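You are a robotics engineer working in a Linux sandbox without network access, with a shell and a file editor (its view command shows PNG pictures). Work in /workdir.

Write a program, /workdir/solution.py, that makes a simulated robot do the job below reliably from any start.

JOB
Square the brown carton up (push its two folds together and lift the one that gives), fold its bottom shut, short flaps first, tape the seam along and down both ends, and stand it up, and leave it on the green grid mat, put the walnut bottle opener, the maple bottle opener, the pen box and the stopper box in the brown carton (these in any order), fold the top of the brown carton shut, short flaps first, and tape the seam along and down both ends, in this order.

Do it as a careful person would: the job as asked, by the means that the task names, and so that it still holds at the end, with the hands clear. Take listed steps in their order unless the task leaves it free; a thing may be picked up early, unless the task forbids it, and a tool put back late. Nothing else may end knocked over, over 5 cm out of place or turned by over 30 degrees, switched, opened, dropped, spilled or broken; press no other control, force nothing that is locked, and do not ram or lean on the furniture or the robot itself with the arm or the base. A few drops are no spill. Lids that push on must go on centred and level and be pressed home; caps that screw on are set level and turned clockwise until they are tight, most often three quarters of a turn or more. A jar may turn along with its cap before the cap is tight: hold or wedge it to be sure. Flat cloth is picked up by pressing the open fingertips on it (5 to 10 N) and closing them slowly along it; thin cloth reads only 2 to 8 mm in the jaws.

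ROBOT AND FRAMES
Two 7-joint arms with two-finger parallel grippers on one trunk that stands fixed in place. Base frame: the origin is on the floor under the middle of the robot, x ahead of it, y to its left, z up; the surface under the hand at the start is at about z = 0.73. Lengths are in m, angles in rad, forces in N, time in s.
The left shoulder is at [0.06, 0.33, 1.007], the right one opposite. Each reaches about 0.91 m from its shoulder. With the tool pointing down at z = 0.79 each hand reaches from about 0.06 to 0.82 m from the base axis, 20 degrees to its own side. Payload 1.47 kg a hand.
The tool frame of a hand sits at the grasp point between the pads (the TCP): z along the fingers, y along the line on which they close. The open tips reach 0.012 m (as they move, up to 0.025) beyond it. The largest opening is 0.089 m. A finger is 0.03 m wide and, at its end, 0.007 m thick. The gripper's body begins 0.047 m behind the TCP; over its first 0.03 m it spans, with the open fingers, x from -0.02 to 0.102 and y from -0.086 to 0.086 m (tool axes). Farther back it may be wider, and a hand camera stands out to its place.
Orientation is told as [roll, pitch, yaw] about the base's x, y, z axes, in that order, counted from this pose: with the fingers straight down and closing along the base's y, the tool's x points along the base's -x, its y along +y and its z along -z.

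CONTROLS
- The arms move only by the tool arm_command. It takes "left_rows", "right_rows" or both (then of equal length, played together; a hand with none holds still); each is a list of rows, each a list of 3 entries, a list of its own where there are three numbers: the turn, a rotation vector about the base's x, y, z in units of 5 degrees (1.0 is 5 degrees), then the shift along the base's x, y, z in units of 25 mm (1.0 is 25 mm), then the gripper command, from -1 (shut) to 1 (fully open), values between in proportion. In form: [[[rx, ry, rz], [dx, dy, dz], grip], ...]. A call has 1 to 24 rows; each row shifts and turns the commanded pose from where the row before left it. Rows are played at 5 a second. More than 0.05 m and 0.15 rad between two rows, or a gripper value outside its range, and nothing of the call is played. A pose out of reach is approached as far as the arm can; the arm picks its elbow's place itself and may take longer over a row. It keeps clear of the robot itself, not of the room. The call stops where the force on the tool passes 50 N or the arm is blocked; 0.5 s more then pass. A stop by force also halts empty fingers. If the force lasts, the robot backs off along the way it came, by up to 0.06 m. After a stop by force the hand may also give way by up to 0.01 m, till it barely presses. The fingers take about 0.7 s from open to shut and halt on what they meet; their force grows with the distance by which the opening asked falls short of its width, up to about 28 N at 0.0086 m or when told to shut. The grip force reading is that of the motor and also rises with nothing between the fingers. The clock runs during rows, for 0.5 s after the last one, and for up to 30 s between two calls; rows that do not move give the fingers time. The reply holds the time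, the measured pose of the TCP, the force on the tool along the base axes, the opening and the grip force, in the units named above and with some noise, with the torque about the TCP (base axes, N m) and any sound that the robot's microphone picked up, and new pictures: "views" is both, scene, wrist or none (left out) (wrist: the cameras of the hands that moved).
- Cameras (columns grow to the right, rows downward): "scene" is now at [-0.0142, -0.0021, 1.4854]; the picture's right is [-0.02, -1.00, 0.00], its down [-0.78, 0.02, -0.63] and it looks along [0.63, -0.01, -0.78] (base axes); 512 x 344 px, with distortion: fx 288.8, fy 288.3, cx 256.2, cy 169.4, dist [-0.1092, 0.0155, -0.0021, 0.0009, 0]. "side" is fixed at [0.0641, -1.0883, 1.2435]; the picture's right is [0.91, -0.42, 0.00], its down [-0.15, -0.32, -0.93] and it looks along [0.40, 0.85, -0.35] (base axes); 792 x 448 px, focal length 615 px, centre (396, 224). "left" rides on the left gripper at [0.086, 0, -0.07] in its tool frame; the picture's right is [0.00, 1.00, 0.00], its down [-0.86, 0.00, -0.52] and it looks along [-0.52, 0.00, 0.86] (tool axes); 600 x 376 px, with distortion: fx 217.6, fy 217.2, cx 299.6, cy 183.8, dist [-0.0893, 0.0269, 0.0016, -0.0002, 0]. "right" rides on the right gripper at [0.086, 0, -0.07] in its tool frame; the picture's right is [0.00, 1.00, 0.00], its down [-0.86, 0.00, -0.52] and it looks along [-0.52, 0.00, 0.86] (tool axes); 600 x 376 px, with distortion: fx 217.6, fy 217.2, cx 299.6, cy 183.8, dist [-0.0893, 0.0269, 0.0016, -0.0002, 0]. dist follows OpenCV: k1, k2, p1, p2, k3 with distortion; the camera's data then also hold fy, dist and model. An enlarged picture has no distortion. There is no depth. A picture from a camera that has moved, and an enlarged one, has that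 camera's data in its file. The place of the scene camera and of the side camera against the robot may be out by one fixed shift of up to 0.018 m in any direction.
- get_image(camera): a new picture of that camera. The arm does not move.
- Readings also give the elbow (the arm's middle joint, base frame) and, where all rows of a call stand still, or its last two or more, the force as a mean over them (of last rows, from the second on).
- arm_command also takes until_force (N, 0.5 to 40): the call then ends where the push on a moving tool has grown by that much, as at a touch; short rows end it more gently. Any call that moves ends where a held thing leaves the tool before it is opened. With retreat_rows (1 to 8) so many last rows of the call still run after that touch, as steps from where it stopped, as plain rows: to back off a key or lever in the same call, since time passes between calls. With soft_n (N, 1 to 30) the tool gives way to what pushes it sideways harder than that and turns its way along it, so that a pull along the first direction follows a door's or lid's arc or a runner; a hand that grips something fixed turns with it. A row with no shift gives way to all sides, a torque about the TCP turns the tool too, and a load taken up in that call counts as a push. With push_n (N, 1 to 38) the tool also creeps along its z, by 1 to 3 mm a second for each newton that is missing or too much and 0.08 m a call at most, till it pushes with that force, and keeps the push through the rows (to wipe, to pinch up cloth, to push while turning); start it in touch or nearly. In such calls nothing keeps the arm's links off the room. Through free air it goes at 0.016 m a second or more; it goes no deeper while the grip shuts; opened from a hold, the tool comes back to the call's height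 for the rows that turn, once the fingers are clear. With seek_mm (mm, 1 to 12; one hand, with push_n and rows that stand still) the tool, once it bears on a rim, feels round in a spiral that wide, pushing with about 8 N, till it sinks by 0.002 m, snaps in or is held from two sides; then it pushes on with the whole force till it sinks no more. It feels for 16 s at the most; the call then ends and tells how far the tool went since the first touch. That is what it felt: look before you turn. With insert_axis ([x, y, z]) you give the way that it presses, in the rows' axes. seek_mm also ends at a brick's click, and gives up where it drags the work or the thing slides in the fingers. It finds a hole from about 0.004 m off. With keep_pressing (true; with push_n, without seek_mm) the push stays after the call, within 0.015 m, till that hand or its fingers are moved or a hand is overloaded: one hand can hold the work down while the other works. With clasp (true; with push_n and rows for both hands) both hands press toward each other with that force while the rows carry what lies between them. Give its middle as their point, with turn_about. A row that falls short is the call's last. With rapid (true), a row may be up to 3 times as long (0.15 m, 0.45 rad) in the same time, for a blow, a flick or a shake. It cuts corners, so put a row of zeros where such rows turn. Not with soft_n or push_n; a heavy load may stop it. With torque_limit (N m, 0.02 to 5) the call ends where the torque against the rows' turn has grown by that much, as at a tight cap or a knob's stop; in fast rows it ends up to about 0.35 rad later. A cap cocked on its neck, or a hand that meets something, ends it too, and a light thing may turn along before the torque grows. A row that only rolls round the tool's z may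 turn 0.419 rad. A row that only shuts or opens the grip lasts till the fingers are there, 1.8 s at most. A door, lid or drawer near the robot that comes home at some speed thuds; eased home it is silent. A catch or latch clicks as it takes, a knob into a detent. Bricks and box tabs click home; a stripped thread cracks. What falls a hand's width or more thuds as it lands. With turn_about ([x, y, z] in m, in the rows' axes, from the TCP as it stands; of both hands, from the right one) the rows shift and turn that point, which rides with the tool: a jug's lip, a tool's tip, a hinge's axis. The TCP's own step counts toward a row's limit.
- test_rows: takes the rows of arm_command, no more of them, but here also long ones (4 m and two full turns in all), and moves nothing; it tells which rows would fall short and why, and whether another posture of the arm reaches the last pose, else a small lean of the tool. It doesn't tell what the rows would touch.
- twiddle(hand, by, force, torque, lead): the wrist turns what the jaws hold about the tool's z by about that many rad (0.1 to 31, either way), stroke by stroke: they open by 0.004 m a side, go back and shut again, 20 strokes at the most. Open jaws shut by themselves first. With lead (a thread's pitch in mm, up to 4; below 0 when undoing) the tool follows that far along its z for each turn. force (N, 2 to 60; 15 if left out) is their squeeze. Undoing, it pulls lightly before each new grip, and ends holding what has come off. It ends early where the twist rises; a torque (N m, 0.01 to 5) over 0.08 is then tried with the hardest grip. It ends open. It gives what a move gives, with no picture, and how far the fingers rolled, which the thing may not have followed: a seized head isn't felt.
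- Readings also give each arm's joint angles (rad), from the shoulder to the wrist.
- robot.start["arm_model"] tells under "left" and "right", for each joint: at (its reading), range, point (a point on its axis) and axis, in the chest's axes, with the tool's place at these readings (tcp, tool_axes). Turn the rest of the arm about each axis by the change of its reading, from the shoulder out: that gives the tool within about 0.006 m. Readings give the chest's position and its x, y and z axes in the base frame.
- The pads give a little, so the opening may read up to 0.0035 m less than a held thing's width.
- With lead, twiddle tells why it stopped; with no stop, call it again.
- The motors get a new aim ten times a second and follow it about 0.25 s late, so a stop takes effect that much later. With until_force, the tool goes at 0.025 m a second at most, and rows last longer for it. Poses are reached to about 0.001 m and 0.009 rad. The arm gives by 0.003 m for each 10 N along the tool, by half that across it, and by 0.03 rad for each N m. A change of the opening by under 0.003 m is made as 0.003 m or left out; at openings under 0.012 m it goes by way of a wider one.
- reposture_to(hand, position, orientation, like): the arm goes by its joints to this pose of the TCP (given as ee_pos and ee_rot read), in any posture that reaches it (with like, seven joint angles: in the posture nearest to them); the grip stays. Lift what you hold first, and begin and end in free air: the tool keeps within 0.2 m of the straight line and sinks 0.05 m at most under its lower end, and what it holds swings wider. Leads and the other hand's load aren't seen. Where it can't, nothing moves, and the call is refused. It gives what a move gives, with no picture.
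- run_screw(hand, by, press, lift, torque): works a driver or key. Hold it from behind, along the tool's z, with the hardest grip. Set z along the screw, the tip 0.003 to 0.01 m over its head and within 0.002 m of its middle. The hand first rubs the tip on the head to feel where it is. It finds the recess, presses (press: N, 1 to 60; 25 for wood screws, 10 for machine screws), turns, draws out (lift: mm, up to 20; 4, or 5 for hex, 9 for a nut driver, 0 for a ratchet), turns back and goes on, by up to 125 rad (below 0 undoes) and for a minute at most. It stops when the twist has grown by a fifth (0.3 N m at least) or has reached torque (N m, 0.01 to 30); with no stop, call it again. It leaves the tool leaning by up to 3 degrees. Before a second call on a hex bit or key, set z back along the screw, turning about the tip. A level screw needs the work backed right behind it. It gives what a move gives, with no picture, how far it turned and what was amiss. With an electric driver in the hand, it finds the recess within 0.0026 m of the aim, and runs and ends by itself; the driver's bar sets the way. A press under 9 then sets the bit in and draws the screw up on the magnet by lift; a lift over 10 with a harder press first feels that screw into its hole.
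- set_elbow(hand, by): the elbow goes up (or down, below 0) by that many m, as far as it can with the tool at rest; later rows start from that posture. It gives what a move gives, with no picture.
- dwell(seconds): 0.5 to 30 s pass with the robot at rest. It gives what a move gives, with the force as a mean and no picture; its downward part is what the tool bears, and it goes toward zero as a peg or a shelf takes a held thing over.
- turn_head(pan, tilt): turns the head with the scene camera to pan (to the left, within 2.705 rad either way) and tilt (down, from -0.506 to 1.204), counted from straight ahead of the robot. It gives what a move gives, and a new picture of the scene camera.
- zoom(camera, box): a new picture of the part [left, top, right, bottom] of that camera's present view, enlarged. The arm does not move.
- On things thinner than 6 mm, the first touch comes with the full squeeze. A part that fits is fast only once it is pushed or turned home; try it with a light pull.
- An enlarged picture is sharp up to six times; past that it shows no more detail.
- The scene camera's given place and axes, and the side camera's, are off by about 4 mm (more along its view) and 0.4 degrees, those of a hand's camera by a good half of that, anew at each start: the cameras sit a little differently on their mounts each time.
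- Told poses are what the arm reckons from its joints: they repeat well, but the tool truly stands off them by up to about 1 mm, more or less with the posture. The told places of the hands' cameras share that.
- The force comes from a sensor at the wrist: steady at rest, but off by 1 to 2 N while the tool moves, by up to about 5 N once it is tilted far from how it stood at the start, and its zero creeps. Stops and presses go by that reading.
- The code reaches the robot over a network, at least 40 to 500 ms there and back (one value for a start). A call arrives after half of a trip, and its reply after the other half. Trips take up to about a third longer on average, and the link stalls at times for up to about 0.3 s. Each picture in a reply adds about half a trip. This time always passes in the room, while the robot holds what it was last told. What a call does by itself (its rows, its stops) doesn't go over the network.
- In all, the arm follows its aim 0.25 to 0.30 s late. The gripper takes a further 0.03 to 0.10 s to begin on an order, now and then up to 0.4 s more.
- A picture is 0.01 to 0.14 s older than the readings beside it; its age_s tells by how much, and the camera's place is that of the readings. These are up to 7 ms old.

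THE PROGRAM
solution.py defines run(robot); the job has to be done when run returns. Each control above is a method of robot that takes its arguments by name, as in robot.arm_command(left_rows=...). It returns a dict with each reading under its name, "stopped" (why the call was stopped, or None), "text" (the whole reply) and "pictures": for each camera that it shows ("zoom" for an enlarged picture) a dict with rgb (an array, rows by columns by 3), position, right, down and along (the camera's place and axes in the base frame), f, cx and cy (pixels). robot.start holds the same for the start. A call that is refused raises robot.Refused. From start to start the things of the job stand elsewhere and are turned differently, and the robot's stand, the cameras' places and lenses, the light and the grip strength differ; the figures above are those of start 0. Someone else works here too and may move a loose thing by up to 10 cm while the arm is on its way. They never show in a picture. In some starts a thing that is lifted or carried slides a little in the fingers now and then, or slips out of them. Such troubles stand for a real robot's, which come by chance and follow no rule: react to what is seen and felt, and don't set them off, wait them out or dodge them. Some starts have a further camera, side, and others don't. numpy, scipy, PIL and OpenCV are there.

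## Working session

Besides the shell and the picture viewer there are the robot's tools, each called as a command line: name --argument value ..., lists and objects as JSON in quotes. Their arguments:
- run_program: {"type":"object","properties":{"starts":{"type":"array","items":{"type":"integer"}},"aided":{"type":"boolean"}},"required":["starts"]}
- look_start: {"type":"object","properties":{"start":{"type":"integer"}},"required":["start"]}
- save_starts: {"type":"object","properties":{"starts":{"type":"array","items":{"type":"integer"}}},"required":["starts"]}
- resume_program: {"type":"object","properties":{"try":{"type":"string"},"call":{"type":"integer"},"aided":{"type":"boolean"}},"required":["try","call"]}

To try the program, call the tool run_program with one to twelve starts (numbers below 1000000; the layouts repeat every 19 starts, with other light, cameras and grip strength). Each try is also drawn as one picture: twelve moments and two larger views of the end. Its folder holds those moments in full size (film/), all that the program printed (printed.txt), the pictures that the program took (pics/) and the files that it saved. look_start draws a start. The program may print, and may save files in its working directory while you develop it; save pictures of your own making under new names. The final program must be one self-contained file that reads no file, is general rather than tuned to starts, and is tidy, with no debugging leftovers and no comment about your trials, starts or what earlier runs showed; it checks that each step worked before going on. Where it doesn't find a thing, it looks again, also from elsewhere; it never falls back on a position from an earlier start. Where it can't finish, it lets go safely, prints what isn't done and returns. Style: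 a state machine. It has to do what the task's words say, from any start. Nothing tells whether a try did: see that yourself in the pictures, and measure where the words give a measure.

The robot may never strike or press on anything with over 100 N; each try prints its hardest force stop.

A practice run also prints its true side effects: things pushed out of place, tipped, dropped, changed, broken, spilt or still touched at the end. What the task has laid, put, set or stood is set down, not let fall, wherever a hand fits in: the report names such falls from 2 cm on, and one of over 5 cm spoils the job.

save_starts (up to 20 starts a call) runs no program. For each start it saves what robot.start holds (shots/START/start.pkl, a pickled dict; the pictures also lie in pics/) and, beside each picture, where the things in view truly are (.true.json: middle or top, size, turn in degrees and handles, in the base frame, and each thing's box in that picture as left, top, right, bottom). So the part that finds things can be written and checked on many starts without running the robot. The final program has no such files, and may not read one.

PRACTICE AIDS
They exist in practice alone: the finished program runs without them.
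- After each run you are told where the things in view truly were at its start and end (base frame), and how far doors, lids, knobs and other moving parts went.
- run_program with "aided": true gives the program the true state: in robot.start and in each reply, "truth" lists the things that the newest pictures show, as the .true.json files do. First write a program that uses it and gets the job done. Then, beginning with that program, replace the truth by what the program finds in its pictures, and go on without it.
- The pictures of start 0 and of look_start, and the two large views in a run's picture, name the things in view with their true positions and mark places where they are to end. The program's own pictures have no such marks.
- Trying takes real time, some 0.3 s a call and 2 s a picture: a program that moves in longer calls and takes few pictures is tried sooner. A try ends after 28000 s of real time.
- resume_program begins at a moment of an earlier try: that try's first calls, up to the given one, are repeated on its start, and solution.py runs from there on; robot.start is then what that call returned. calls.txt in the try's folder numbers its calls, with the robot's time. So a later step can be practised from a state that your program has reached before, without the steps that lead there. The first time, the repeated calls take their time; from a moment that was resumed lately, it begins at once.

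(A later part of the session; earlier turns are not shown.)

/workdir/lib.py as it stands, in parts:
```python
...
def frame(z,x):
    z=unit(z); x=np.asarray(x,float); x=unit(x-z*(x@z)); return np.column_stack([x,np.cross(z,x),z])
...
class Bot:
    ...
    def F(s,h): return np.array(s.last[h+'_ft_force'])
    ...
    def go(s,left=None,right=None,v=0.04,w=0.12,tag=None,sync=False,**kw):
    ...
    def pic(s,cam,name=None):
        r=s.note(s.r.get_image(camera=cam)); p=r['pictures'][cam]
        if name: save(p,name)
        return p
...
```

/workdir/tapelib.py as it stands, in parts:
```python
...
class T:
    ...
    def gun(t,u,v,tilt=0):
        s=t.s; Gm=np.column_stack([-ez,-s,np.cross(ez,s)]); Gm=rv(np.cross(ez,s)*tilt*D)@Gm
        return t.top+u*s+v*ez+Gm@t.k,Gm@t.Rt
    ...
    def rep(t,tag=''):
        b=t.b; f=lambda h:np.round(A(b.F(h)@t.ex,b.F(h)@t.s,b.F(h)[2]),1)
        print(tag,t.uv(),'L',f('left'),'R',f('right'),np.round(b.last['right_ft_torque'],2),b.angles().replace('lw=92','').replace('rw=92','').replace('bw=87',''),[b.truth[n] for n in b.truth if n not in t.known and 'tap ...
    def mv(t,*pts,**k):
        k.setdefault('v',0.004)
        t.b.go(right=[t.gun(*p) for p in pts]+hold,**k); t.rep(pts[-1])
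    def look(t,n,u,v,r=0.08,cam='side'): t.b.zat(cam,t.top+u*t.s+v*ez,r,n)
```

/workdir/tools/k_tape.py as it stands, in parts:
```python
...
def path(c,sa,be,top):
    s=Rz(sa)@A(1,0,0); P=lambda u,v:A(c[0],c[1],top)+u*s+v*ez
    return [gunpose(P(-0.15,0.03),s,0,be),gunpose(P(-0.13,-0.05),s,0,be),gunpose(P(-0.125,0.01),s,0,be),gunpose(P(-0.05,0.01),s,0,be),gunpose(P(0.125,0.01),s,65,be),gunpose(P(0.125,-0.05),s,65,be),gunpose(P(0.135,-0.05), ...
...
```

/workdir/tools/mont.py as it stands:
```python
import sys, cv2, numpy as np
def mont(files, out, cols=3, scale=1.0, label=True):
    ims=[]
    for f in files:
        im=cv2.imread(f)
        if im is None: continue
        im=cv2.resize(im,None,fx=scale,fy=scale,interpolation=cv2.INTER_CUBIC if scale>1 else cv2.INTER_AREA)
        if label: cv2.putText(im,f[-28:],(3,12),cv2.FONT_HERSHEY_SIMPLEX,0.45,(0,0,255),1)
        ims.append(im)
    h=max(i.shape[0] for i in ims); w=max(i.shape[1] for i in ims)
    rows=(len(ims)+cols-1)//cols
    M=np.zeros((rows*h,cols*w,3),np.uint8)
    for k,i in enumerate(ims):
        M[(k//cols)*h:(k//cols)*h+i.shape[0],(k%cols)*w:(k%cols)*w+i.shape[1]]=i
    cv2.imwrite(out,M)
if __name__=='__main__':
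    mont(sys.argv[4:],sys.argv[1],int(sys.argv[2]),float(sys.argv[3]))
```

resume_program --try "021_start0" --call 107 --aided true

```text
start 0: the program ran to its end; ended at 284 s after 14 calls; force stops 0; side effects: carton back bottom is still touched; carton front bottom is still touched; tape gun is still touched; picture: runs/022_start0/film.png
truly, at the start (base frame, m): brown carton middle [0.532, -0.108, 0.732], turned -69.0 degrees; green grid mat top [0.588, -0.16, 0.73], turned -90.0 degrees; walnut bottle opener middle [0.511, 0.105, 0.741], turned 102.0 degrees; brown carton inside top [0.493, -0.123, 0.808], turned -69.0 degrees; maple bottle opener middle [0.489, 0.262, 0.741], turned -11.0 degrees; pen box middle [0.639, 0.276, 0.743], turned 44.0 degrees; stopper box middle [0.688, 0.111, 0.749], turned 45.0 degrees; brown carton back bottom flap middle [0.506, -0.279, 0.741], turned to 0.0 degrees (shut 90.0, open 0.0); brown carton right bottom flap middle [0.522, -0.31, 0.734], turned to -0.0 degrees (shut 90.0, open 0.0); brown carton back wall middle [0.586, -0.247, 0.741], turned to 178.0 degrees (shut 90.0, open 0.0); brown carton front bottom flap middle [0.452, -0.139, 0.732], turned to 0.0 degrees (shut 90.0, open 0.0); brown carton left bottom flap middle [0.443, -0.105, 0.738], turned to 0.0 degrees (shut 90.0, open 0.0); brown carton right wall middle [0.599, -0.28, 0.734], turned to 2.0 degrees (shut 90.0, open 0.0); brown carton left wall middle [0.52, -0.075, 0.738], turned to 2.0 degrees (shut 90.0, open 0.0); brown carton back top flap middle [0.667, -0.216, 0.741], turned to 0.0 degrees (shut 90.0, open 0.0); brown carton right top flap middle [0.676, -0.25, 0.734], turned to -0.0 degrees (shut 90.0, open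 0.0)
truly, at the end (base frame, m): brown carton middle [0.454, -0.136, 0.854], turned -96.0 degrees; walnut bottle opener middle [0.511, 0.105, 0.741], turned 102.0 degrees; brown carton inside top [0.53, -0.144, 0.896], turned -96.0 degrees; maple bottle opener middle [0.489, 0.262, 0.741], turned -11.0 degrees; pen box middle [0.639, 0.276, 0.743], turned 44.0 degrees; stopper box middle [0.688, 0.111, 0.749], turned 45.0 degrees; brown carton left bottom flap middle [0.539, -0.07, 0.899], turned to 89.5 degrees (shut 90.0, open 0.0); brown carton front bottom flap middle [0.492, -0.14, 0.905], turned to 85.7 degrees (shut 90.0, open 0.0); brown carton back bottom flap middle [0.569, -0.147, 0.905], turned to 86.4 degrees (shut 90.0, open 0.0); red tape gun middle [0.517, -0.264, 1.059], turned -89.0 degrees; brown carton left wall middle [0.542, -0.032, 0.854], turned to 90.4 degrees (shut 90.0, open 0.0); brown carton back wall middle [0.607, -0.151, 0.854], turned to 89.6 degrees (shut 90.0, open 0.0); brown carton right bottom flap middle [0.522, -0.217, 0.899], turned to 89.4 degrees (shut 90.0, open 0.0); brown carton front top flap middle [0.454, -0.136, 0.768], turned to 0.3 degrees (shut 90.0, open 0.0); brown carton right wall middle [0.518, -0.255, 0.854], turned to 90.4 degrees (shut 90.0, open 0.0); brown carton back top flap middle [0.606, -0.151, 0.768], turned to 1.3 degrees (shut 90.0, open 0.0)
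truly, parts that move: brown carton back bottom flap turns from 90 (shut) to 0 (open) degrees: 0 at the start, 0 to 90.3 on the way, 86.4 at the end; brown carton right bottom flap turns from 90 (shut) to 0 (open) degrees: -0 at the start, -0 to 90 on the way, 89.4 at the end; brown carton back wall turns from 90 (shut) to 0 (open) degrees: 178 at the start, 87.6 to 178 on the way, 89.6 at the end; brown carton front bottom flap turns from 90 (shut) to 0 (open) degrees: 0 at the start, 0 to 90.3 on the way, 85.7 at the end; brown carton left bottom flap turns from 90 (shut) to 0 (open) degrees: 0 at the start, 0 to 90 on the way, 89.5 at the end; brown carton right wall turns from 90 (shut) to 0 (open) degrees: 2 at the start, 2 to 92.4 on the way, 90.4 at the end; brown carton left wall turns from 90 (shut) to 0 (open) degrees: 2 at the start, 2 to 92.4 on the way, 90.4 at the end; brown carton back top flap turns from 90 (shut) to 0 (open) degrees: 0 at the start, 0 to 3.9 on the way, 1.3 at the end
[261.0]  | l [ 0.5266 -0.0815  0.9349] F[-1.0, 0.9, 6.0] w0.0395 | r [ 0.5028 -0.3164  1.0537] F[0.6, -1.3, -3.8] w0.0221 stopped in row 15 (right hand): touch's line, as far along as 
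touch [-124.9  -46.6] L [-1.1  0.8  6. ] R [ 0.8 -1.2 -3.8] [-0.14  0.23  0.05] bbf=86 btf=3  fbf=85 ftf=0 lbf=89 ltf=-1  rbf=89 c=[[0.451, -0.155, 0.854], -97.0, 90] []
(np.float64(-0.12090000000000001), -0.045) [-123.8  -45. ] L [-1.1  1.2  6.2] R [ 0.9 -3.2 -4.2] [-0.58  0.17  0.03] bbf=86 btf=3  fbf=85 ftf=0 lbf=89 ltf=-1  rbf=89 c=[[0.451, -0.155, 0.854], -97.0, 90] []
(np.float64(-0.12090000000000001), -0.03) [-123.4  -29.3] L [-1.1  1.3  6.3] R [ 0.7 -2.8 -4.1] [-0.54  0.2   0.01] bbf=86 btf=3  fbf=85 ftf=0 lbf=89 ltf=-1  rbf=89 c=[[0.451, -0.155, 0.854], -97.0, 90] []
(np.float64(-0.12090000000000001), -0.015) [-123.6  -15.5] L [-1.2  1.4  6.6] R [ 1.  -2.6 -4.5] [-0.48  0.15  0.03] bbf=86 btf=3  fbf=85 ftf=0 lbf=89 ltf=-1  rbf=89 c=[[0.451, -0.155, 0.854], -97.0, 90] []
(np.float64(-0.12090000000000001), -0.002) [-123.2   -2.4] L [-1.2  1.4  6.4] R [ 0.6 -2.7 -4.3] [-0.5   0.18  0.02] bbf=86 btf=3  fbf=85 ftf=0 lbf=89 ltf=-1  rbf=89 c=[[0.451, -0.155, 0.854], -97.0, 90] []
(np.float64(-0.11090000000000001), 0.009) [-115.7    8.8] L [-1.4  2.5  7.2] R [ 1.3 -4.5 -3.8] [-0.74  0.2   0.07] bbf=86 btf=3 bw=88 fbf=85 ftf=0 lbf=89 ltf=-1 lw=91 rbf=89 c=[[0.452, -0.154, 0.855], -96.0, 90] []
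(-0.09, 0.009) [-99.3   9.5] L [-1.   3.5  7.1] R [ 1.5 -7.  -2. ] [-1.24  0.21  0.01] bbf=86 btf=3 bw=90 fbf=85 ftf=0 lbf=89 ltf=-1 lw=89 rbf=89 c=[[0.454, -0.148, 0.854], -96.0, 90] []
(-0.06, 0.009) [-71.4  10.5] L [-0.9  3.6  6.6] R [ 1.9 -8.1 -0.4] [-1.51  0.12 -0.04] bbf=87 btf=2 bw=89 fbf=86 ftf=0 lbf=89 ltf=-1 lw=90 rbf=89 c=[[0.454, -0.147, 0.854], -96.0, 90] []
(-0.03, 0.009) [-43.2   9.2] L [-0.4  3.7  6.7] R [ 1.8 -8.7 -0.8] [-1.63  0.1  -0.05] bbf=86 btf=2? bw=89 fbf=85 ftf=0 lbf=89 ltf=-1 lw=90 rbf=89 rw=90 c=[[0.454, -0.136, 0.854], -96.0, 90] []
['brown carton', 'walnut bottle opener', 'brown carton inside', 'maple bottle opener', 'pen box', 'stopper box', 'brown carton left bottom flap', 'red tape gun', 'brown carton left wall', 'brown carton front bottom flap', 'brown carton back bottom flap', 'brown carton back wall', 'brown carton right bottom flap', 'brown carton left top flap', 'brown carton front top flap', 'brown carton back top flap', 'brown carton right wall']
```

```bash
cd /workdir; d=$(ls -d runs/* | tail -1); python3 tools/mont.py tmp/m1.png 2 0.8 $d/h?.png; tail -1 $d/calls.txt
```

```text
121 283.6 s zoom
```

View /workdir/tmp/m1.png

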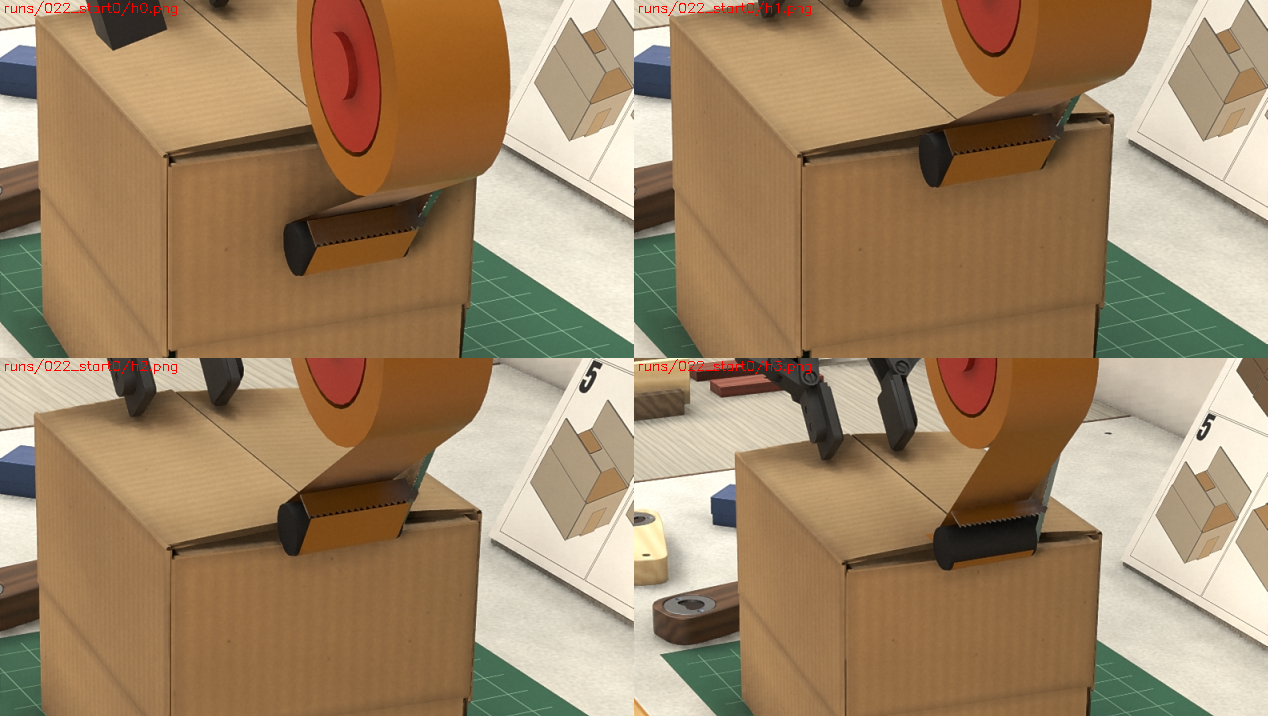

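```bash
cd /workdir
cat > solution.py <<'E'
import sys; sys.path.insert(0,'/workdir')
from tapelib import *
def run(robot):
    t=T(robot); b=t.b; b.pic('scene')
    t.mv((-0.14,-0.045,-40),v=0.02)
    for i,u in enumerate((-0.124,-0.121,-0.118,-0.115,-0.112,-0.109)):
        t.mv((u,-0.045,-40))
        if i>1: t.look('h%d'%i,-0.125,-0.04,0.045)
        if b.F('right')[1]<-9: break
    t.mv((u,-0.03,-40)); t.look('h6',-0.125,-0.03,0.06)
    t.mv((u,-0.01,-40)); t.look('h7',-0.125,-0.03,0.06)
E
```

```text
(no output)
```

resume_program --try "021_start0" --call 107 --aided true

```text
start 0: the program ran to its end; ended at 280 s after 16 calls; force stops 0; side effects: carton back bottom is still touched; carton front bottom is still touched; tape gun is still touched; picture: runs/023_start0/film.png
truly, at the start (base frame, m): brown carton middle [0.532, -0.108, 0.732], turned -69.0 degrees; green grid mat top [0.588, -0.16, 0.73], turned -90.0 degrees; walnut bottle opener middle [0.511, 0.105, 0.741], turned 102.0 degrees; brown carton inside top [0.493, -0.123, 0.808], turned -69.0 degrees; maple bottle opener middle [0.489, 0.262, 0.741], turned -11.0 degrees; pen box middle [0.639, 0.276, 0.743], turned 44.0 degrees; stopper box middle [0.688, 0.111, 0.749], turned 45.0 degrees; brown carton back bottom flap middle [0.506, -0.279, 0.741], turned to 0.0 degrees (shut 90.0, open 0.0); brown carton right bottom flap middle [0.522, -0.31, 0.734], turned to -0.0 degrees (shut 90.0, open 0.0); brown carton back wall middle [0.586, -0.247, 0.741], turned to 178.0 degrees (shut 90.0, open 0.0); brown carton front bottom flap middle [0.452, -0.139, 0.732], turned to 0.0 degrees (shut 90.0, open 0.0); brown carton left bottom flap middle [0.443, -0.105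, 0.738], turned to 0.0 degrees (shut 90.0, open 0.0); brown carton right wall middle [0.599, -0.28, 0.734], turned to 2.0 degrees (shut 90.0, open 0.0); brown carton left wall middle [0.52, -0.075, 0.738], turned to 2.0 degrees (shut 90.0, open 0.0); brown carton back top flap middle [0.667, -0.216, 0.741], turned to 0.0 degrees (shut 90.0, open 0.0); brown carton right top flap middle [0.676, -0.25, 0.734], turned to -0.0 degrees (shut 90.0, open 0.0)
truly, at the end (base frame, m): brown carton middle [0.451, -0.153, 0.854], turned -97.0 degrees; walnut bottle opener middle [0.511, 0.105, 0.741], turned 102.0 degrees; brown carton inside top [0.527, -0.162, 0.896], turned -97.0 degrees; maple bottle opener middle [0.489, 0.262, 0.741], turned -11.0 degrees; pen box middle [0.639, 0.276, 0.743], turned 44.0 degrees; stopper box middle [0.688, 0.111, 0.749], turned 45.0 degrees; brown carton left bottom flap middle [0.538, -0.086, 0.898], turned to 90.0 degrees (shut 90.0, open 0.0); red tape gun middle [0.5, -0.405, 0.965], turned 80.0 degrees; brown carton left wall middle [0.541, -0.048, 0.854], turned to 92.4 degrees (shut 90.0, open 0.0); brown carton front bottom flap middle [0.489, -0.158, 0.902], turned to 90.3 degrees (shut 90.0, open 0.0); brown carton back bottom flap middle [0.566, -0.16, 0.902], turned to 90.3 degrees (shut 90.0, open 0.0); brown carton back wall middle [0.604, -0.165, 0.854], turned to 87.6 degrees (shut 90.0, open 0.0); brown carton right bottom flap middle [0.517, -0.232, 0.899], turned to 90.0 degrees (shut 90.0, open 0.0); brown carton left top flap middle [0.541, -0.048, 0.771], turned to -1.2 degrees (shut 90.0, open 0.0); brown carton front top flap middle [0.451, -0.153, 0.768], turned to 0.3 degrees (shut 90.0, open 0.0); brown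 carton back top flap middle [0.602, -0.165, 0.768], turned to 3.5 degrees (shut 90.0, open 0.0)
truly, parts that move: brown carton back bottom flap turns from 90 (shut) to 0 (open) degrees: 0 at the start, 0 to 90.3 on the way, 90.3 at the end; brown carton right bottom flap turns from 90 (shut) to 0 (open) degrees: -0 at the start, -0 to 90 on the way, 90 at the end; brown carton back wall turns from 90 (shut) to 0 (open) degrees: 178 at the start, 87.6 to 178 on the way, 87.6 at the end; brown carton front bottom flap turns from 90 (shut) to 0 (open) degrees: 0 at the start, 0 to 90.3 on the way, 90.3 at the end; brown carton left bottom flap turns from 90 (shut) to 0 (open) degrees: 0 at the start, 0 to 90 on the way, 90 at the end; brown carton right wall turns from 90 (shut) to 0 (open) degrees: 2 at the start, 2 to 92.4 on the way, 92.4 at the end; brown carton left wall turns from 90 (shut) to 0 (open) degrees: 2 at the start, 2 to 92.4 on the way, 92.4 at the end; brown carton back top flap turns from 90 (shut) to 0 (open) degrees: 0 at the start, 0 to 3.5 on the way, 3.5 at the end
(-0.14, -0.045, -40) [-140.4  -45.6] L [-1.  -0.1 13.9] R [ 0.7  0.1 -3.7] [-0.17  0.22  0.03] bbf=90  fbf=90 ftf=0 lbf=90 ltf=-1  rbf=90  c=[[0.45, -0.155, 0.854], -97.0, 90] []
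(-0.124, -0.045, -40) [-126.4  -46.1] L [-0.9 -0.  13.8] R [ 0.5 -2.8 -3.7] [-0.44  0.19  0.06] bbf=90  fbf=90 ftf=0 lbf=90 ltf=-1  rbf=90  c=[[0.45, -0.155, 0.854], -97.0, 90] []
(-0.121, -0.045, -40) [-126.1  -47.7] L [-1.   0.1 13.9] R [ 0.8 -4.4 -3.3] [-0.66  0.25  0.05] bbf=90  fbf=90 ftf=0 lbf=90 ltf=-1  rbf=90  c=[[0.45, -0.155, 0.854], -97.0, 90] []
(-0.118, -0.045, -40) [-124.9  -48.5] L [-1.   0.3 13.9] R [ 0.8 -6.  -3.1] [-0.88  0.28  0.02] bbf=90  fbf=90 ftf=0 lbf=90 ltf=-1  rbf=90  c=[[0.45, -0.155, 0.854], -97.0, 90] []
(-0.115, -0.045, -40) [-124.1  -48.5] L [-1.1  0.9 14. ] R [ 1.  -7.5 -3. ] [-1.    0.3   0.11] bbf=90  fbf=90 ftf=0 lbf=90 ltf=-1  rbf=90  c=[[0.451, -0.155, 0.854], -97.0, 90] []
   off right [ 0.0015 -0.006   0.0004]
(-0.112, -0.045, -40) [-122.1  -49.4] L [-1.3  2.1 14.2] R [ 1.3 -8.3 -2.8] [-1.16  0.3   0.01] bbf=90  fbf=90 ftf=0 lbf=90 ltf=-1  rbf=90  c=[[0.451, -0.154, 0.854], -97.0, 90] []
   off right [ 0.0019 -0.0067  0.0004]
(-0.109, -0.045, -40) [-119.7  -49.4] L [-1.5  2.2 14.1] R [ 1.3 -8.5 -2.6] [-1.19  0.29  0.  ] bbf=90  fbf=90 ftf=0 lbf=90 ltf=-1  rbf=90  c=[[0.451, -0.154, 0.854], -97.0, 90] []
(-0.109, -0.03, -40) [-117.   -35.1] L [-1.4  2.5 14.4] R [ 0.9 -6.6 -4.5] [-1.21  0.27  0.  ] bbf=90  fbf=90 ftf=0 lbf=90 ltf=-1  rbf=90  c=[[0.451, -0.153, 0.854], -97.0, 90] []
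(-0.109, -0.01, -40) [-116.6  -15.5] L [-1.6  3.1 14.6] R [ 0.7 -6.4 -4.8] [-1.16  0.25  0.04] bbf=90  fbf=90 ftf=0 lbf=90 ltf=-1  rbf=90  c=[[0.451, -0.153, 0.854], -97.0, 90] []
```

```bash
cd /workdir; d=$(ls -d runs/* | tail -1); python3 tools/mont.py tmp/m1.png 3 0.6 $d/h?.png; tail -1 $d/calls.txt
```

```text
123 279.9 s zoom
```

View /workdir/tmp/m1.png

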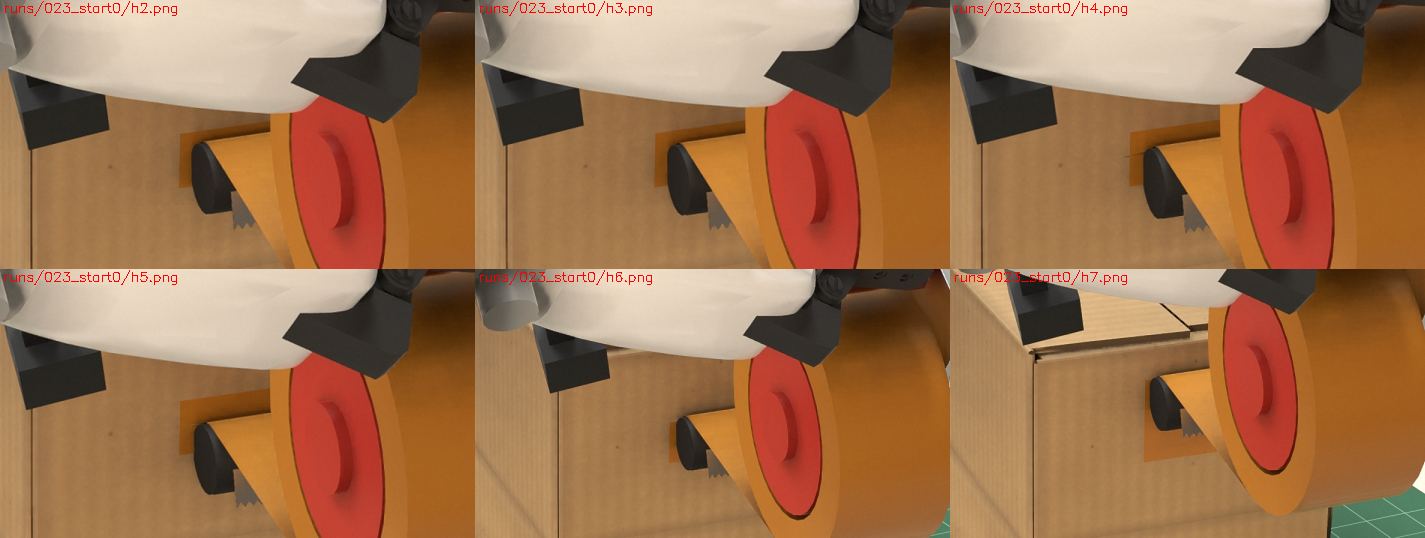

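```bash
cd /workdir
cat > solution.py <<'E'
import sys; sys.path.insert(0,'/workdir')
from tapelib import *
def run(robot):
    t=T(robot); b=t.b; b.pic('scene')
    t.mv((-0.14,-0.045,-40),v=0.02)
    t.mv((-0.125,-0.045,-40)); t.look('h0',-0.125,-0.04,0.045)
    t.mv((-0.122,-0.045,-40))
    t.mv((-0.122,-0.002,-30))
    arc=lambda a,r=0.009:(-0.1135-r*np.cos(a*D),r*np.sin(a*D),-30+a/90*20)
    t.mv(arc(15),arc(30),arc(45)); t.mv(arc(60),arc(75),arc(90)); t.look('h1',-0.11,0,0.06)
    t.mv((-0.09,0.008,-10)); t.mv((-0.04,0.008,-10));  t.mv((0.02,0.008,-10)); t.look('h2',-0.04,0,0.1)
    p=b.cmd['left'][0]
    b.go(left=[(p+0.015*ez,)]+hold,v=0.004); t.rep('Lup')
    b.go(left=[(p+0.1*ez+0.2*t.s,)]+hold,v=0.02); t.rep('Laway'); t.look('h3',0,0,0.1)
E
```

```text
(no output)
```

resume_program --try "021_start0" --call 107 --aided true

```text
start 0: the program ran to its end; ended at 297 s after 16 calls; force stops 0; side effects: tape gun is still touched; picture: runs/024_start0/film.png
truly, at the start (base frame, m): brown carton middle [0.532, -0.108, 0.732], turned -69.0 degrees; green grid mat top [0.588, -0.16, 0.73], turned -90.0 degrees; walnut bottle opener middle [0.511, 0.105, 0.741], turned 102.0 degrees; brown carton inside top [0.493, -0.123, 0.808], turned -69.0 degrees; maple bottle opener middle [0.489, 0.262, 0.741], turned -11.0 degrees; pen box middle [0.639, 0.276, 0.743], turned 44.0 degrees; stopper box middle [0.688, 0.111, 0.749], turned 45.0 degrees; brown carton back bottom flap middle [0.506, -0.279, 0.741], turned to 0.0 degrees (shut 90.0, open 0.0); brown carton right bottom flap middle [0.522, -0.31, 0.734], turned to -0.0 degrees (shut 90.0, open 0.0); brown carton back wall middle [0.586, -0.247, 0.741], turned to 178.0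 degrees (shut 90.0, open 0.0); brown carton front bottom flap middle [0.452, -0.139, 0.732], turned to 0.0 degrees (shut 90.0, open 0.0); brown carton left bottom flap middle [0.443, -0.105, 0.738], turned to 0.0 degrees (shut 90.0, open 0.0); brown carton right wall middle [0.599, -0.28, 0.734], turned to 2.0 degrees (shut 90.0, open 0.0); brown carton left wall middle [0.52, -0.075, 0.738], turned to 2.0 degrees (shut 90.0, open 0.0); brown carton back top flap middle [0.667, -0.216, 0.741], turned to 0.0 degrees (shut 90.0, open 0.0); brown carton right top flap middle [0.676, -0.25, 0.734], turned to -0.0 degrees (shut 90.0, open 0.0)
truly, at the end (base frame, m): brown carton middle [0.449, -0.134, 0.854], turned -98.0 degrees; walnut bottle opener middle [0.511, 0.105, 0.741], turned 102.0 degrees; brown carton inside top [0.525, -0.145, 0.896], turned -98.0 degrees; maple bottle opener middle [0.489, 0.262, 0.741], turned -11.0 degrees; pen box middle [0.639, 0.276, 0.743], turned 44.0 degrees; stopper box middle [0.688, 0.111, 0.749], turned 45.0 degrees; red tape gun middle [0.52, -0.248, 1.059], turned -94.0 degrees; brown carton right bottom flap middle [0.514, -0.215, 0.898], turned to 89.7 degrees (shut 90.0, open 0.0); brown carton front bottom flap middle [0.487, -0.139, 0.902], turned to 89.9 degrees (shut 90.0, open 0.0); brown carton back bottom flap middle [0.564, -0.144, 0.902], turned to 89.9 degrees (shut 90.0, open 0.0); brown carton left bottom flap middle [0.537, -0.069, 0.898], turned to 89.7 degrees (shut 90.0, open 0.0); brown carton left wall middle [0.541, -0.031, 0.854], turned to 92.2 degrees (shut 90.0, open 0.0); brown carton right wall middle [0.51, -0.253, 0.854], turned to 92.2 degrees (shut 90.0, open 0.0); brown carton back wall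 middle [0.602, -0.15, 0.854], turned to 87.8 degrees (shut 90.0, open 0.0); brown carton right top flap middle [0.51, -0.252, 0.771], turned to 0.7 degrees (shut 90.0, open 0.0); brown carton front top flap middle [0.45, -0.134, 0.768], turned to 1.9 degrees (shut 90.0, open 0.0)
truly, parts that move: brown carton back bottom flap turns from 90 (shut) to 0 (open) degrees: 0 at the start, 0 to 90.3 on the way, 89.9 at the end; brown carton right bottom flap turns from 90 (shut) to 0 (open) degrees: -0 at the start, -0 to 90 on the way, 89.7 at the end; brown carton back wall turns from 90 (shut) to 0 (open) degrees: 178 at the start, 87.6 to 178 on the way, 87.8 at the end; brown carton front bottom flap turns from 90 (shut) to 0 (open) degrees: 0 at the start, 0 to 90.3 on the way, 89.9 at the end; brown carton left bottom flap turns from 90 (shut) to 0 (open) degrees: 0 at the start, 0 to 90 on the way, 89.7 at the end; brown carton right wall turns from 90 (shut) to 0 (open) degrees: 2 at the start, 2 to 92.4 on the way, 92.2 at the end; brown carton left wall turns from 90 (shut) to 0 (open) degrees: 2 at the start, 2 to 92.4 on the way, 92.2 at the end; brown carton back top flap turns from 90 (shut) to 0 (open) degrees: 0 at the start, 0 to 0 on the way, 0 at the end
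(-0.14, -0.045, -40) [-140.4  -45.6] L [-1.  -0.1 13.9] R [ 0.7  0.1 -3.7] [-0.17  0.22  0.03] bbf=90  fbf=90 ftf=0 lbf=90 ltf=-1  rbf=90  c=[[0.45, -0.155, 0.854], -97.0, 90] []
(-0.125, -0.045, -40) [-126.6  -45.9] L [-0.9 -0.1 13.8] R [ 0.5 -1.9 -3.7] [-0.37  0.17  0.03] bbf=90  fbf=90 ftf=0 lbf=90 ltf=-1  rbf=90  c=[[0.45, -0.155, 0.854], -97.0, 90] []
(-0.122, -0.045, -40) [-126.1  -47.7] L [-1.   0.2 13.8] R [ 1.1 -4.2 -3.4] [-0.63  0.24  0.06] bbf=90  fbf=90 ftf=0 lbf=90 ltf=-1  rbf=90  c=[[0.45, -0.155, 0.854], -97.0, 90] []
(-0.122, -0.002, -30) [-124.3   -5.9] L [-1.1  0.3 14.1] R [ 0.9 -3.4 -4.2] [-0.66  0.23  0.05] bbf=90  fbf=90 ftf=0 lbf=90 ltf=-1  rbf=90  c=[[0.45, -0.155, 0.854], -97.0, 90] []
(np.float64(-0.11986396103067894), np.float64(0.006363961030678927), -20.0) [-121.8    4.6] L [-1.   0.2 13.5] R [ 0.7 -3.7 -1.6] [-0.51  0.26  0.05] bbf=90  fbf=90 ftf=0 lbf=90 ltf=-1  rbf=90  c=[[0.45, -0.155, 0.854], -97.0, 90] []
(np.float64(-0.1135), np.float64(0.009), -10.0) [-118.4    6.8] L [-1.   0.3 13.5] R [ 0.9 -4.8  0. ] [-0.69  0.32  0.05] bbf=90  fbf=90 ftf=0 lbf=90 ltf=-1  rbf=90  c=[[0.45, -0.155, 0.854], -97.0, 90] []
   off right [ 0.0031 -0.0052  0.0047]
(-0.09, 0.008, -10) [-101.9   10.4] L [-1.   0.4 13.3] R [ 1.7 -9.6  7.7] [-1.33  0.24  0.05] bbf=90  fbf=90 ftf=0 lbf=90 ltf=-1  rbf=90  c=[[0.45, -0.155, 0.854], -97.0, 90] []
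   off right [ 0.0033 -0.0052  0.0055]
(-0.04, 0.008, -10) [-54.7  10.4] L [-1.3  0.8 13.7] R [ 2.3 -9.8  9.2] [-1.94  0.05 -0.07] bbf=90  fbf=90 ftf=0 lbf=90 ltf=-1  rbf=90  c=[[0.45, -0.155, 0.854], -97.0, 90] []
   off right [ 0.0052 -0.0065  0.0026]
(0.02, 0.008, -10) [-2.6  5.5] L [-3.2  3.2 14.5] R [  3.8 -12.9   7.3] [-3.04  0.04  0.27] bbf=90  fbf=90 ftf=1 lbf=90 ltf=-1  rbf=90  c=[[0.449, -0.153, 0.854], -97.0, 90] []
   off left [-0.0035  0.0016 -0.0103]
Lup [13.  10.9] L [-0.1  0.3  0.1] R [ 0.8 -4.9  9.4] [-1.36  0.13  0.01] bbf=90  fbf=90 ftf=1 lbf=89 ltf=-1  rbf=89  c=[[0.449, -0.134, 0.854], -98.0, 90] []
   off left [-0.004   0.0008 -0.0102]
Laway [11.8 10.1] L [-0.1  0.2  0.3] R [ 0.9 -5.4  8.5] [-1.47  0.13 -0.03] bbf=89  fbf=90 ftf=1? lbf=89 ltf=-1  rbf=89 rtf=0  c=[[0.449, -0.134, 0.854], -98.0, 90] []
```

```bash
cd /workdir; d=$(ls -d runs/* | tail -1); python3 tools/mont.py tmp/m1.png 2 0.7 $d/h?.png; tail -1 $d/calls.txt
```

```text
123 296.9 s zoom
```

View /workdir/tmp/m1.png

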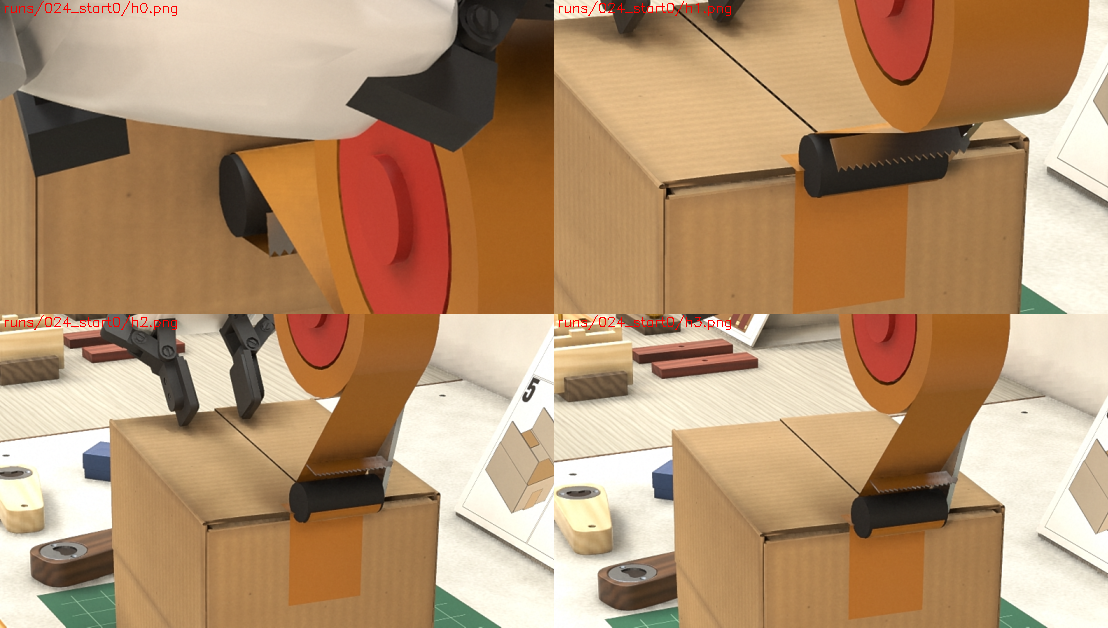

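```bash
cd /workdir
cat > solution.py <<'E'
import sys; sys.path.insert(0,'/workdir')
from tapelib import *
def run(robot):
    t=T(robot); b=t.b; b.pic('scene')
    t.mv((-0.14,-0.045,-40),v=0.02)
    t.mv((-0.121,-0.045,-40))
    t.mv((-0.122,-0.002,-25))
    t.mv((-0.123,0.008,-20),(-0.12,0.016,-10)); t.look('h0',-0.11,0,0.06)
    t.mv((-0.105,0.016,10)); t.look('h1',-0.11,0,0.06)
    for v in(0.013,0.011,0.009,0.007):
        t.mv((-0.105,v,10))
        if b.F('right')[2]>1: break
    t.mv((-0.09,v,10)); t.mv((-0.04,v,10)); t.look('h2',-0.04,0,0.1)
    p=b.cmd['left'][0]
    b.go(left=[(p+0.025*ez,)]+hold,v=0.004); t.rep('Lup')
    b.go(left=[(p+0.1*ez+0.2*t.s,)]+hold,v=0.02); t.rep('Laway')
    t.mv((0,v,10)); t.look('h3',0,0,0.1)
E
```

```text
(no output)
```

resume_program --try "021_start0" --call 107 --aided true

```text
start 0: the program ran to its end; ended at 303 s after 18 calls; force stops 0; side effects: tape gun is still touched; picture: runs/025_start0/film.png
truly, at the start (base frame, m): brown carton middle [0.532, -0.108, 0.732], turned -69.0 degrees; green grid mat top [0.588, -0.16, 0.73], turned -90.0 degrees; walnut bottle opener middle [0.511, 0.105, 0.741], turned 102.0 degrees; brown carton inside top [0.493, -0.123, 0.808], turned -69.0 degrees; maple bottle opener middle [0.489, 0.262, 0.741], turned -11.0 degrees; pen box middle [0.639, 0.276, 0.743], turned 44.0 degrees; stopper box middle [0.688, 0.111, 0.749], turned 45.0 degrees; brown carton back bottom flap middle [0.506, -0.279, 0.741], turned to 0.0 degrees (shut 90.0, open 0.0); brown carton right bottom flap middle [0.522, -0.31, 0.734], turned to -0.0 degrees (shut 90.0, open 0.0); brown carton back wall middle [0.586, -0.247, 0.741], turned to 178.0 degrees (shut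 90.0, open 0.0); brown carton front bottom flap middle [0.452, -0.139, 0.732], turned to 0.0 degrees (shut 90.0, open 0.0); brown carton left bottom flap middle [0.443, -0.105, 0.738], turned to 0.0 degrees (shut 90.0, open 0.0); brown carton right wall middle [0.599, -0.28, 0.734], turned to 2.0 degrees (shut 90.0, open 0.0); brown carton left wall middle [0.52, -0.075, 0.738], turned to 2.0 degrees (shut 90.0, open 0.0); brown carton back top flap middle [0.667, -0.216, 0.741], turned to 0.0 degrees (shut 90.0, open 0.0); brown carton right top flap middle [0.676, -0.25, 0.734], turned to -0.0 degrees (shut 90.0, open 0.0)
truly, at the end (base frame, m): brown carton middle [0.449, -0.155, 0.854], turned -97.0 degrees; walnut bottle opener middle [0.511, 0.105, 0.741], turned 102.0 degrees; brown carton inside top [0.525, -0.164, 0.896], turned -97.0 degrees; maple bottle opener middle [0.489, 0.262, 0.741], turned -11.0 degrees; pen box middle [0.639, 0.276, 0.743], turned 44.0 degrees; stopper box middle [0.688, 0.111, 0.749], turned 45.0 degrees; red tape gun middle [0.527, -0.188, 1.064], turned -86.0 degrees; brown carton front bottom flap middle [0.487, -0.159, 0.902], turned to 90.3 degrees (shut 90.0, open 0.0); brown carton back bottom flap middle [0.564, -0.162, 0.902], turned to 90.2 degrees (shut 90.0, open 0.0); brown carton left bottom flap middle [0.536, -0.088, 0.898], turned to 90.0 degrees (shut 90.0, open 0.0); brown carton right bottom flap middle [0.515, -0.234, 0.898], turned to 90.0 degrees (shut 90.0, open 0.0); brown carton left wall middle [0.539, -0.05, 0.854], turned to 92.4 degrees (shut 90.0, open 0.0); brown carton back wall middle [0.602, -0.167, 0.854], turned to 87.6 degrees (shut 90.0, open 0.0); brown carton right wall middle [0.512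, -0.272, 0.854], turned to 92.4 degrees (shut 90.0, open 0.0); brown carton left top flap middle [0.539, -0.049, 0.772], turned to -1.2 degrees (shut 90.0, open 0.0); brown carton front top flap middle [0.45, -0.155, 0.768], turned to 1.6 degrees (shut 90.0, open 0.0)
truly, parts that move: brown carton back bottom flap turns from 90 (shut) to 0 (open) degrees: 0 at the start, 0 to 90.3 on the way, 90.2 at the end; brown carton right bottom flap turns from 90 (shut) to 0 (open) degrees: -0 at the start, -0 to 90 on the way, 90 at the end; brown carton back wall turns from 90 (shut) to 0 (open) degrees: 178 at the start, 87.6 to 178 on the way, 87.6 at the end; brown carton front bottom flap turns from 90 (shut) to 0 (open) degrees: 0 at the start, 0 to 90.3 on the way, 90.3 at the end; brown carton left bottom flap turns from 90 (shut) to 0 (open) degrees: 0 at the start, 0 to 90 on the way, 90 at the end; brown carton right wall turns from 90 (shut) to 0 (open) degrees: 2 at the start, 2 to 92.4 on the way, 92.4 at the end; brown carton left wall turns from 90 (shut) to 0 (open) degrees: 2 at the start, 2 to 92.4 on the way, 92.4 at the end; brown carton back top flap turns from 90 (shut) to 0 (open) degrees: 0 at the start, 0 to 0 on the way, 0 at the end
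(-0.14, -0.045, -40) [-141.1  -46.1] L [-1.   0.1 13.8] R [ 0.9  0.1 -3.9] [-0.16  0.2   0.04] bbf=90  fbf=90 ftf=0 lbf=90 ltf=-1  rbf=90  c=[[0.45, -0.155, 0.854], -97.0, 90] []
(-0.121, -0.045, -40) [-125.7  -47.5] L [-0.9  0.1 13.8] R [ 0.9 -4.5 -3.3] [-0.66  0.24  0.05] bbf=90  fbf=90 ftf=0 lbf=90 ltf=-1  rbf=90  c=[[0.45, -0.155, 0.854], -97.0, 90] []
(-0.122, -0.002, -25) [-124.4   -5. ] L [-0.8  0.  13.8] R [ 0.4 -2.9 -4. ] [-0.53  0.23  0.06] bbf=90  fbf=90 ftf=0 lbf=90 ltf=-1  rbf=90  c=[[0.45, -0.155, 0.854], -97.0, 90] []
(-0.12, 0.016, -10) [-119.1   15.2] L [-0.6 -0.1 13.9] R [ 0.5 -0.3 -4. ] [0.02 0.15 0.09] bbf=90  fbf=90 ftf=0 lbf=90 ltf=-1  rbf=90  c=[[0.45, -0.155, 0.854], -97.0, 90] []
(-0.105, 0.016, 10) [-105.5   16.1] L [-0.6 -0.2 13.8] R [ 0.6 -0.3 -3.6] [0.14 0.21 0.07] bbf=90  fbf=90 ftf=0 lbf=90 ltf=-1  rbf=90  c=[[0.45, -0.155, 0.854], -97.0, 90] []
(-0.105, 0.013, 10) [-105.4   13.7] L [-0.7 -0.1 13.7] R [ 0.7 -0.1 -2.7] [0.11 0.11 0.04] bbf=90  fbf=90 ftf=0 lbf=90 ltf=-1  rbf=90  c=[[0.45, -0.155, 0.854], -97.0, 90] []
(-0.105, 0.011, 10) [-105.6   13.5] L [-0.3 -0.2 13.6] R [0.8 0.1 2.8] [0.09 0.19 0.01] bbf=90  fbf=90 ftf=0 lbf=90 ltf=-1  rbf=90  c=[[0.45, -0.155, 0.854], -97.0, 90] []
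(-0.09, 0.011, 10) [-90.9  13.5] L [-0.4 -0.2 13.6] R [ 0.9 -0.5  2.7] [-0.03  0.15  0.02] bbf=90  fbf=90 ftf=0 lbf=90 ltf=-1  rbf=90  c=[[0.45, -0.155, 0.854], -97.0, 90] []
(-0.04, 0.011, 10) [-41.2  13.5] L [-0.6 -0.3 13.6] R [ 0.8 -1.   3.4] [-0.08  0.21  0.06] bbf=90  fbf=90 ftf=0 lbf=90 ltf=-1  rbf=90  c=[[0.45, -0.155, 0.854], -97.0, 90] []
   off left [-0.0034  0.0017 -0.0104]
Lup [-40.6  13.5] L [0.3 0.3 0.4] R [ 0.1 -0.9  4. ] [-0.01  0.31  0.07] bbf=90  fbf=90 ftf=1 lbf=90 ltf=-1  rbf=90  c=[[0.449, -0.155, 0.854], -97.0, 90] []
   off left [-0.0038  0.0012 -0.0106]
Laway [-40.4  13.5] L [-0.1 -0.1  0. ] R [ 0.3 -0.4  3.7] [0.   0.27 0.01] bbf=90  fbf=90 ftf=1? lbf=90 ltf=-1  rbf=90 rtf=0  c=[[0.449, -0.155, 0.854], -97.0, 90] []
(0, 0.011, 10) [-1.4 13.6] L [-0.1 -0.1  0.2] R [ 0.9 -0.8  4. ] [-0.09  0.23  0.02] bbf=90  fbf=90 ftf=1 lbf=90 ltf=-1  rbf=90 rtf=0?  c=[[0.449, -0.155, 0.854], -97.0, 90] []
```

```bash
cd /workdir; d=$(ls -d runs/* | tail -1); python3 tools/mont.py tmp/m1.png 2 0.7 $d/h?.png; tail -1 $d/calls.txt
```

```text
125 302.5 s zoom
```

View /workdir/tmp/m1.png

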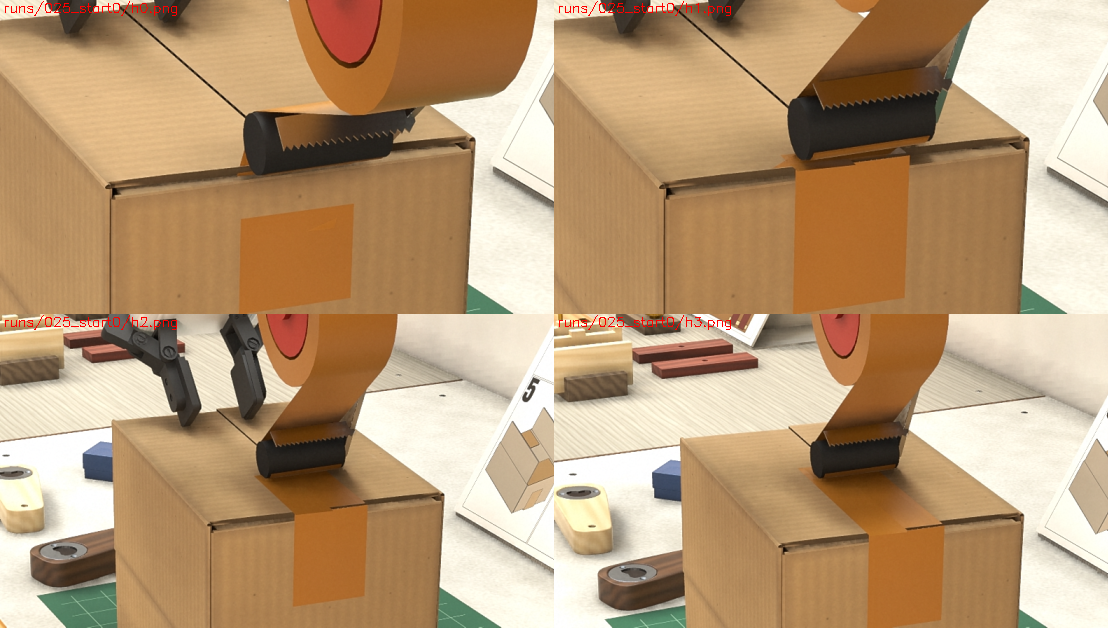

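```bash
cd /workdir
cat > solution.py <<'E'
import sys; sys.path.insert(0,'/workdir')
from tapelib import *
def run(robot):
    t=T(robot); b=t.b; b.pic('scene'); s=t.s
    b.cmd['right']=t.gun(0,0.011,10)
    RL=frame(-ez,-s)
    b.go(left=[(t.top+0.3*s+0.3*ez,RL,1)]); t.rep('park')
    t.mv((0.04,0.011,35)); t.mv((0.09,0.0105,65)); print(b.last['right_joint angles'],b.last['right_elbow'])
    b.go(left=[(t.top-0.0*s+0.3*ez,RL,1),(t.top-0.0*s+0.03*ez,)],tag='over'); print(b.last['left_joint angles'],b.last['left_elbow'])
    for z in(0.014,0.011,0.008,0.005):
        b.go(left=[(t.top+z*ez,)]+hold,v=0.004); t.rep('L')
        if b.F('left')[2]>10: break
    t.look('h0',0.1,0.1,0.25)
    t.mv((0.108,0.0105,65))
    t.mv((0.118,0.009,65)); t.mv((0.123,0.003,65)); t.mv((0.123,-0.008,65))
    for u in(0.121,0.119,0.117):
        if b.F('right')@s>4.5: break
        t.mv((u,-0.008,65))
    t.mv((u,-0.03,65)); t.mv((u,-0.05,65))
    t.look('h1',0.13,0.0,0.1,'scene')
    for ti in(55,45,40,35,30,25):
        t.mv((u+max(0,0.0273*np.sin((90-ti-23.7)*D)-0.012),-0.05,ti),w=0.04)
        if ti in(40,25): t.look('h2_%d'%ti,0.13,0.0,0.1,'scene')
    t.mv((0.18,-0.05,30)); t.look('h3',0.15,0.0,0.1,'scene')
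    t.mv((0.22,0.05,30));  t.look('h4',0.15,0.05,0.1)
E
```

```text
(no output)
```

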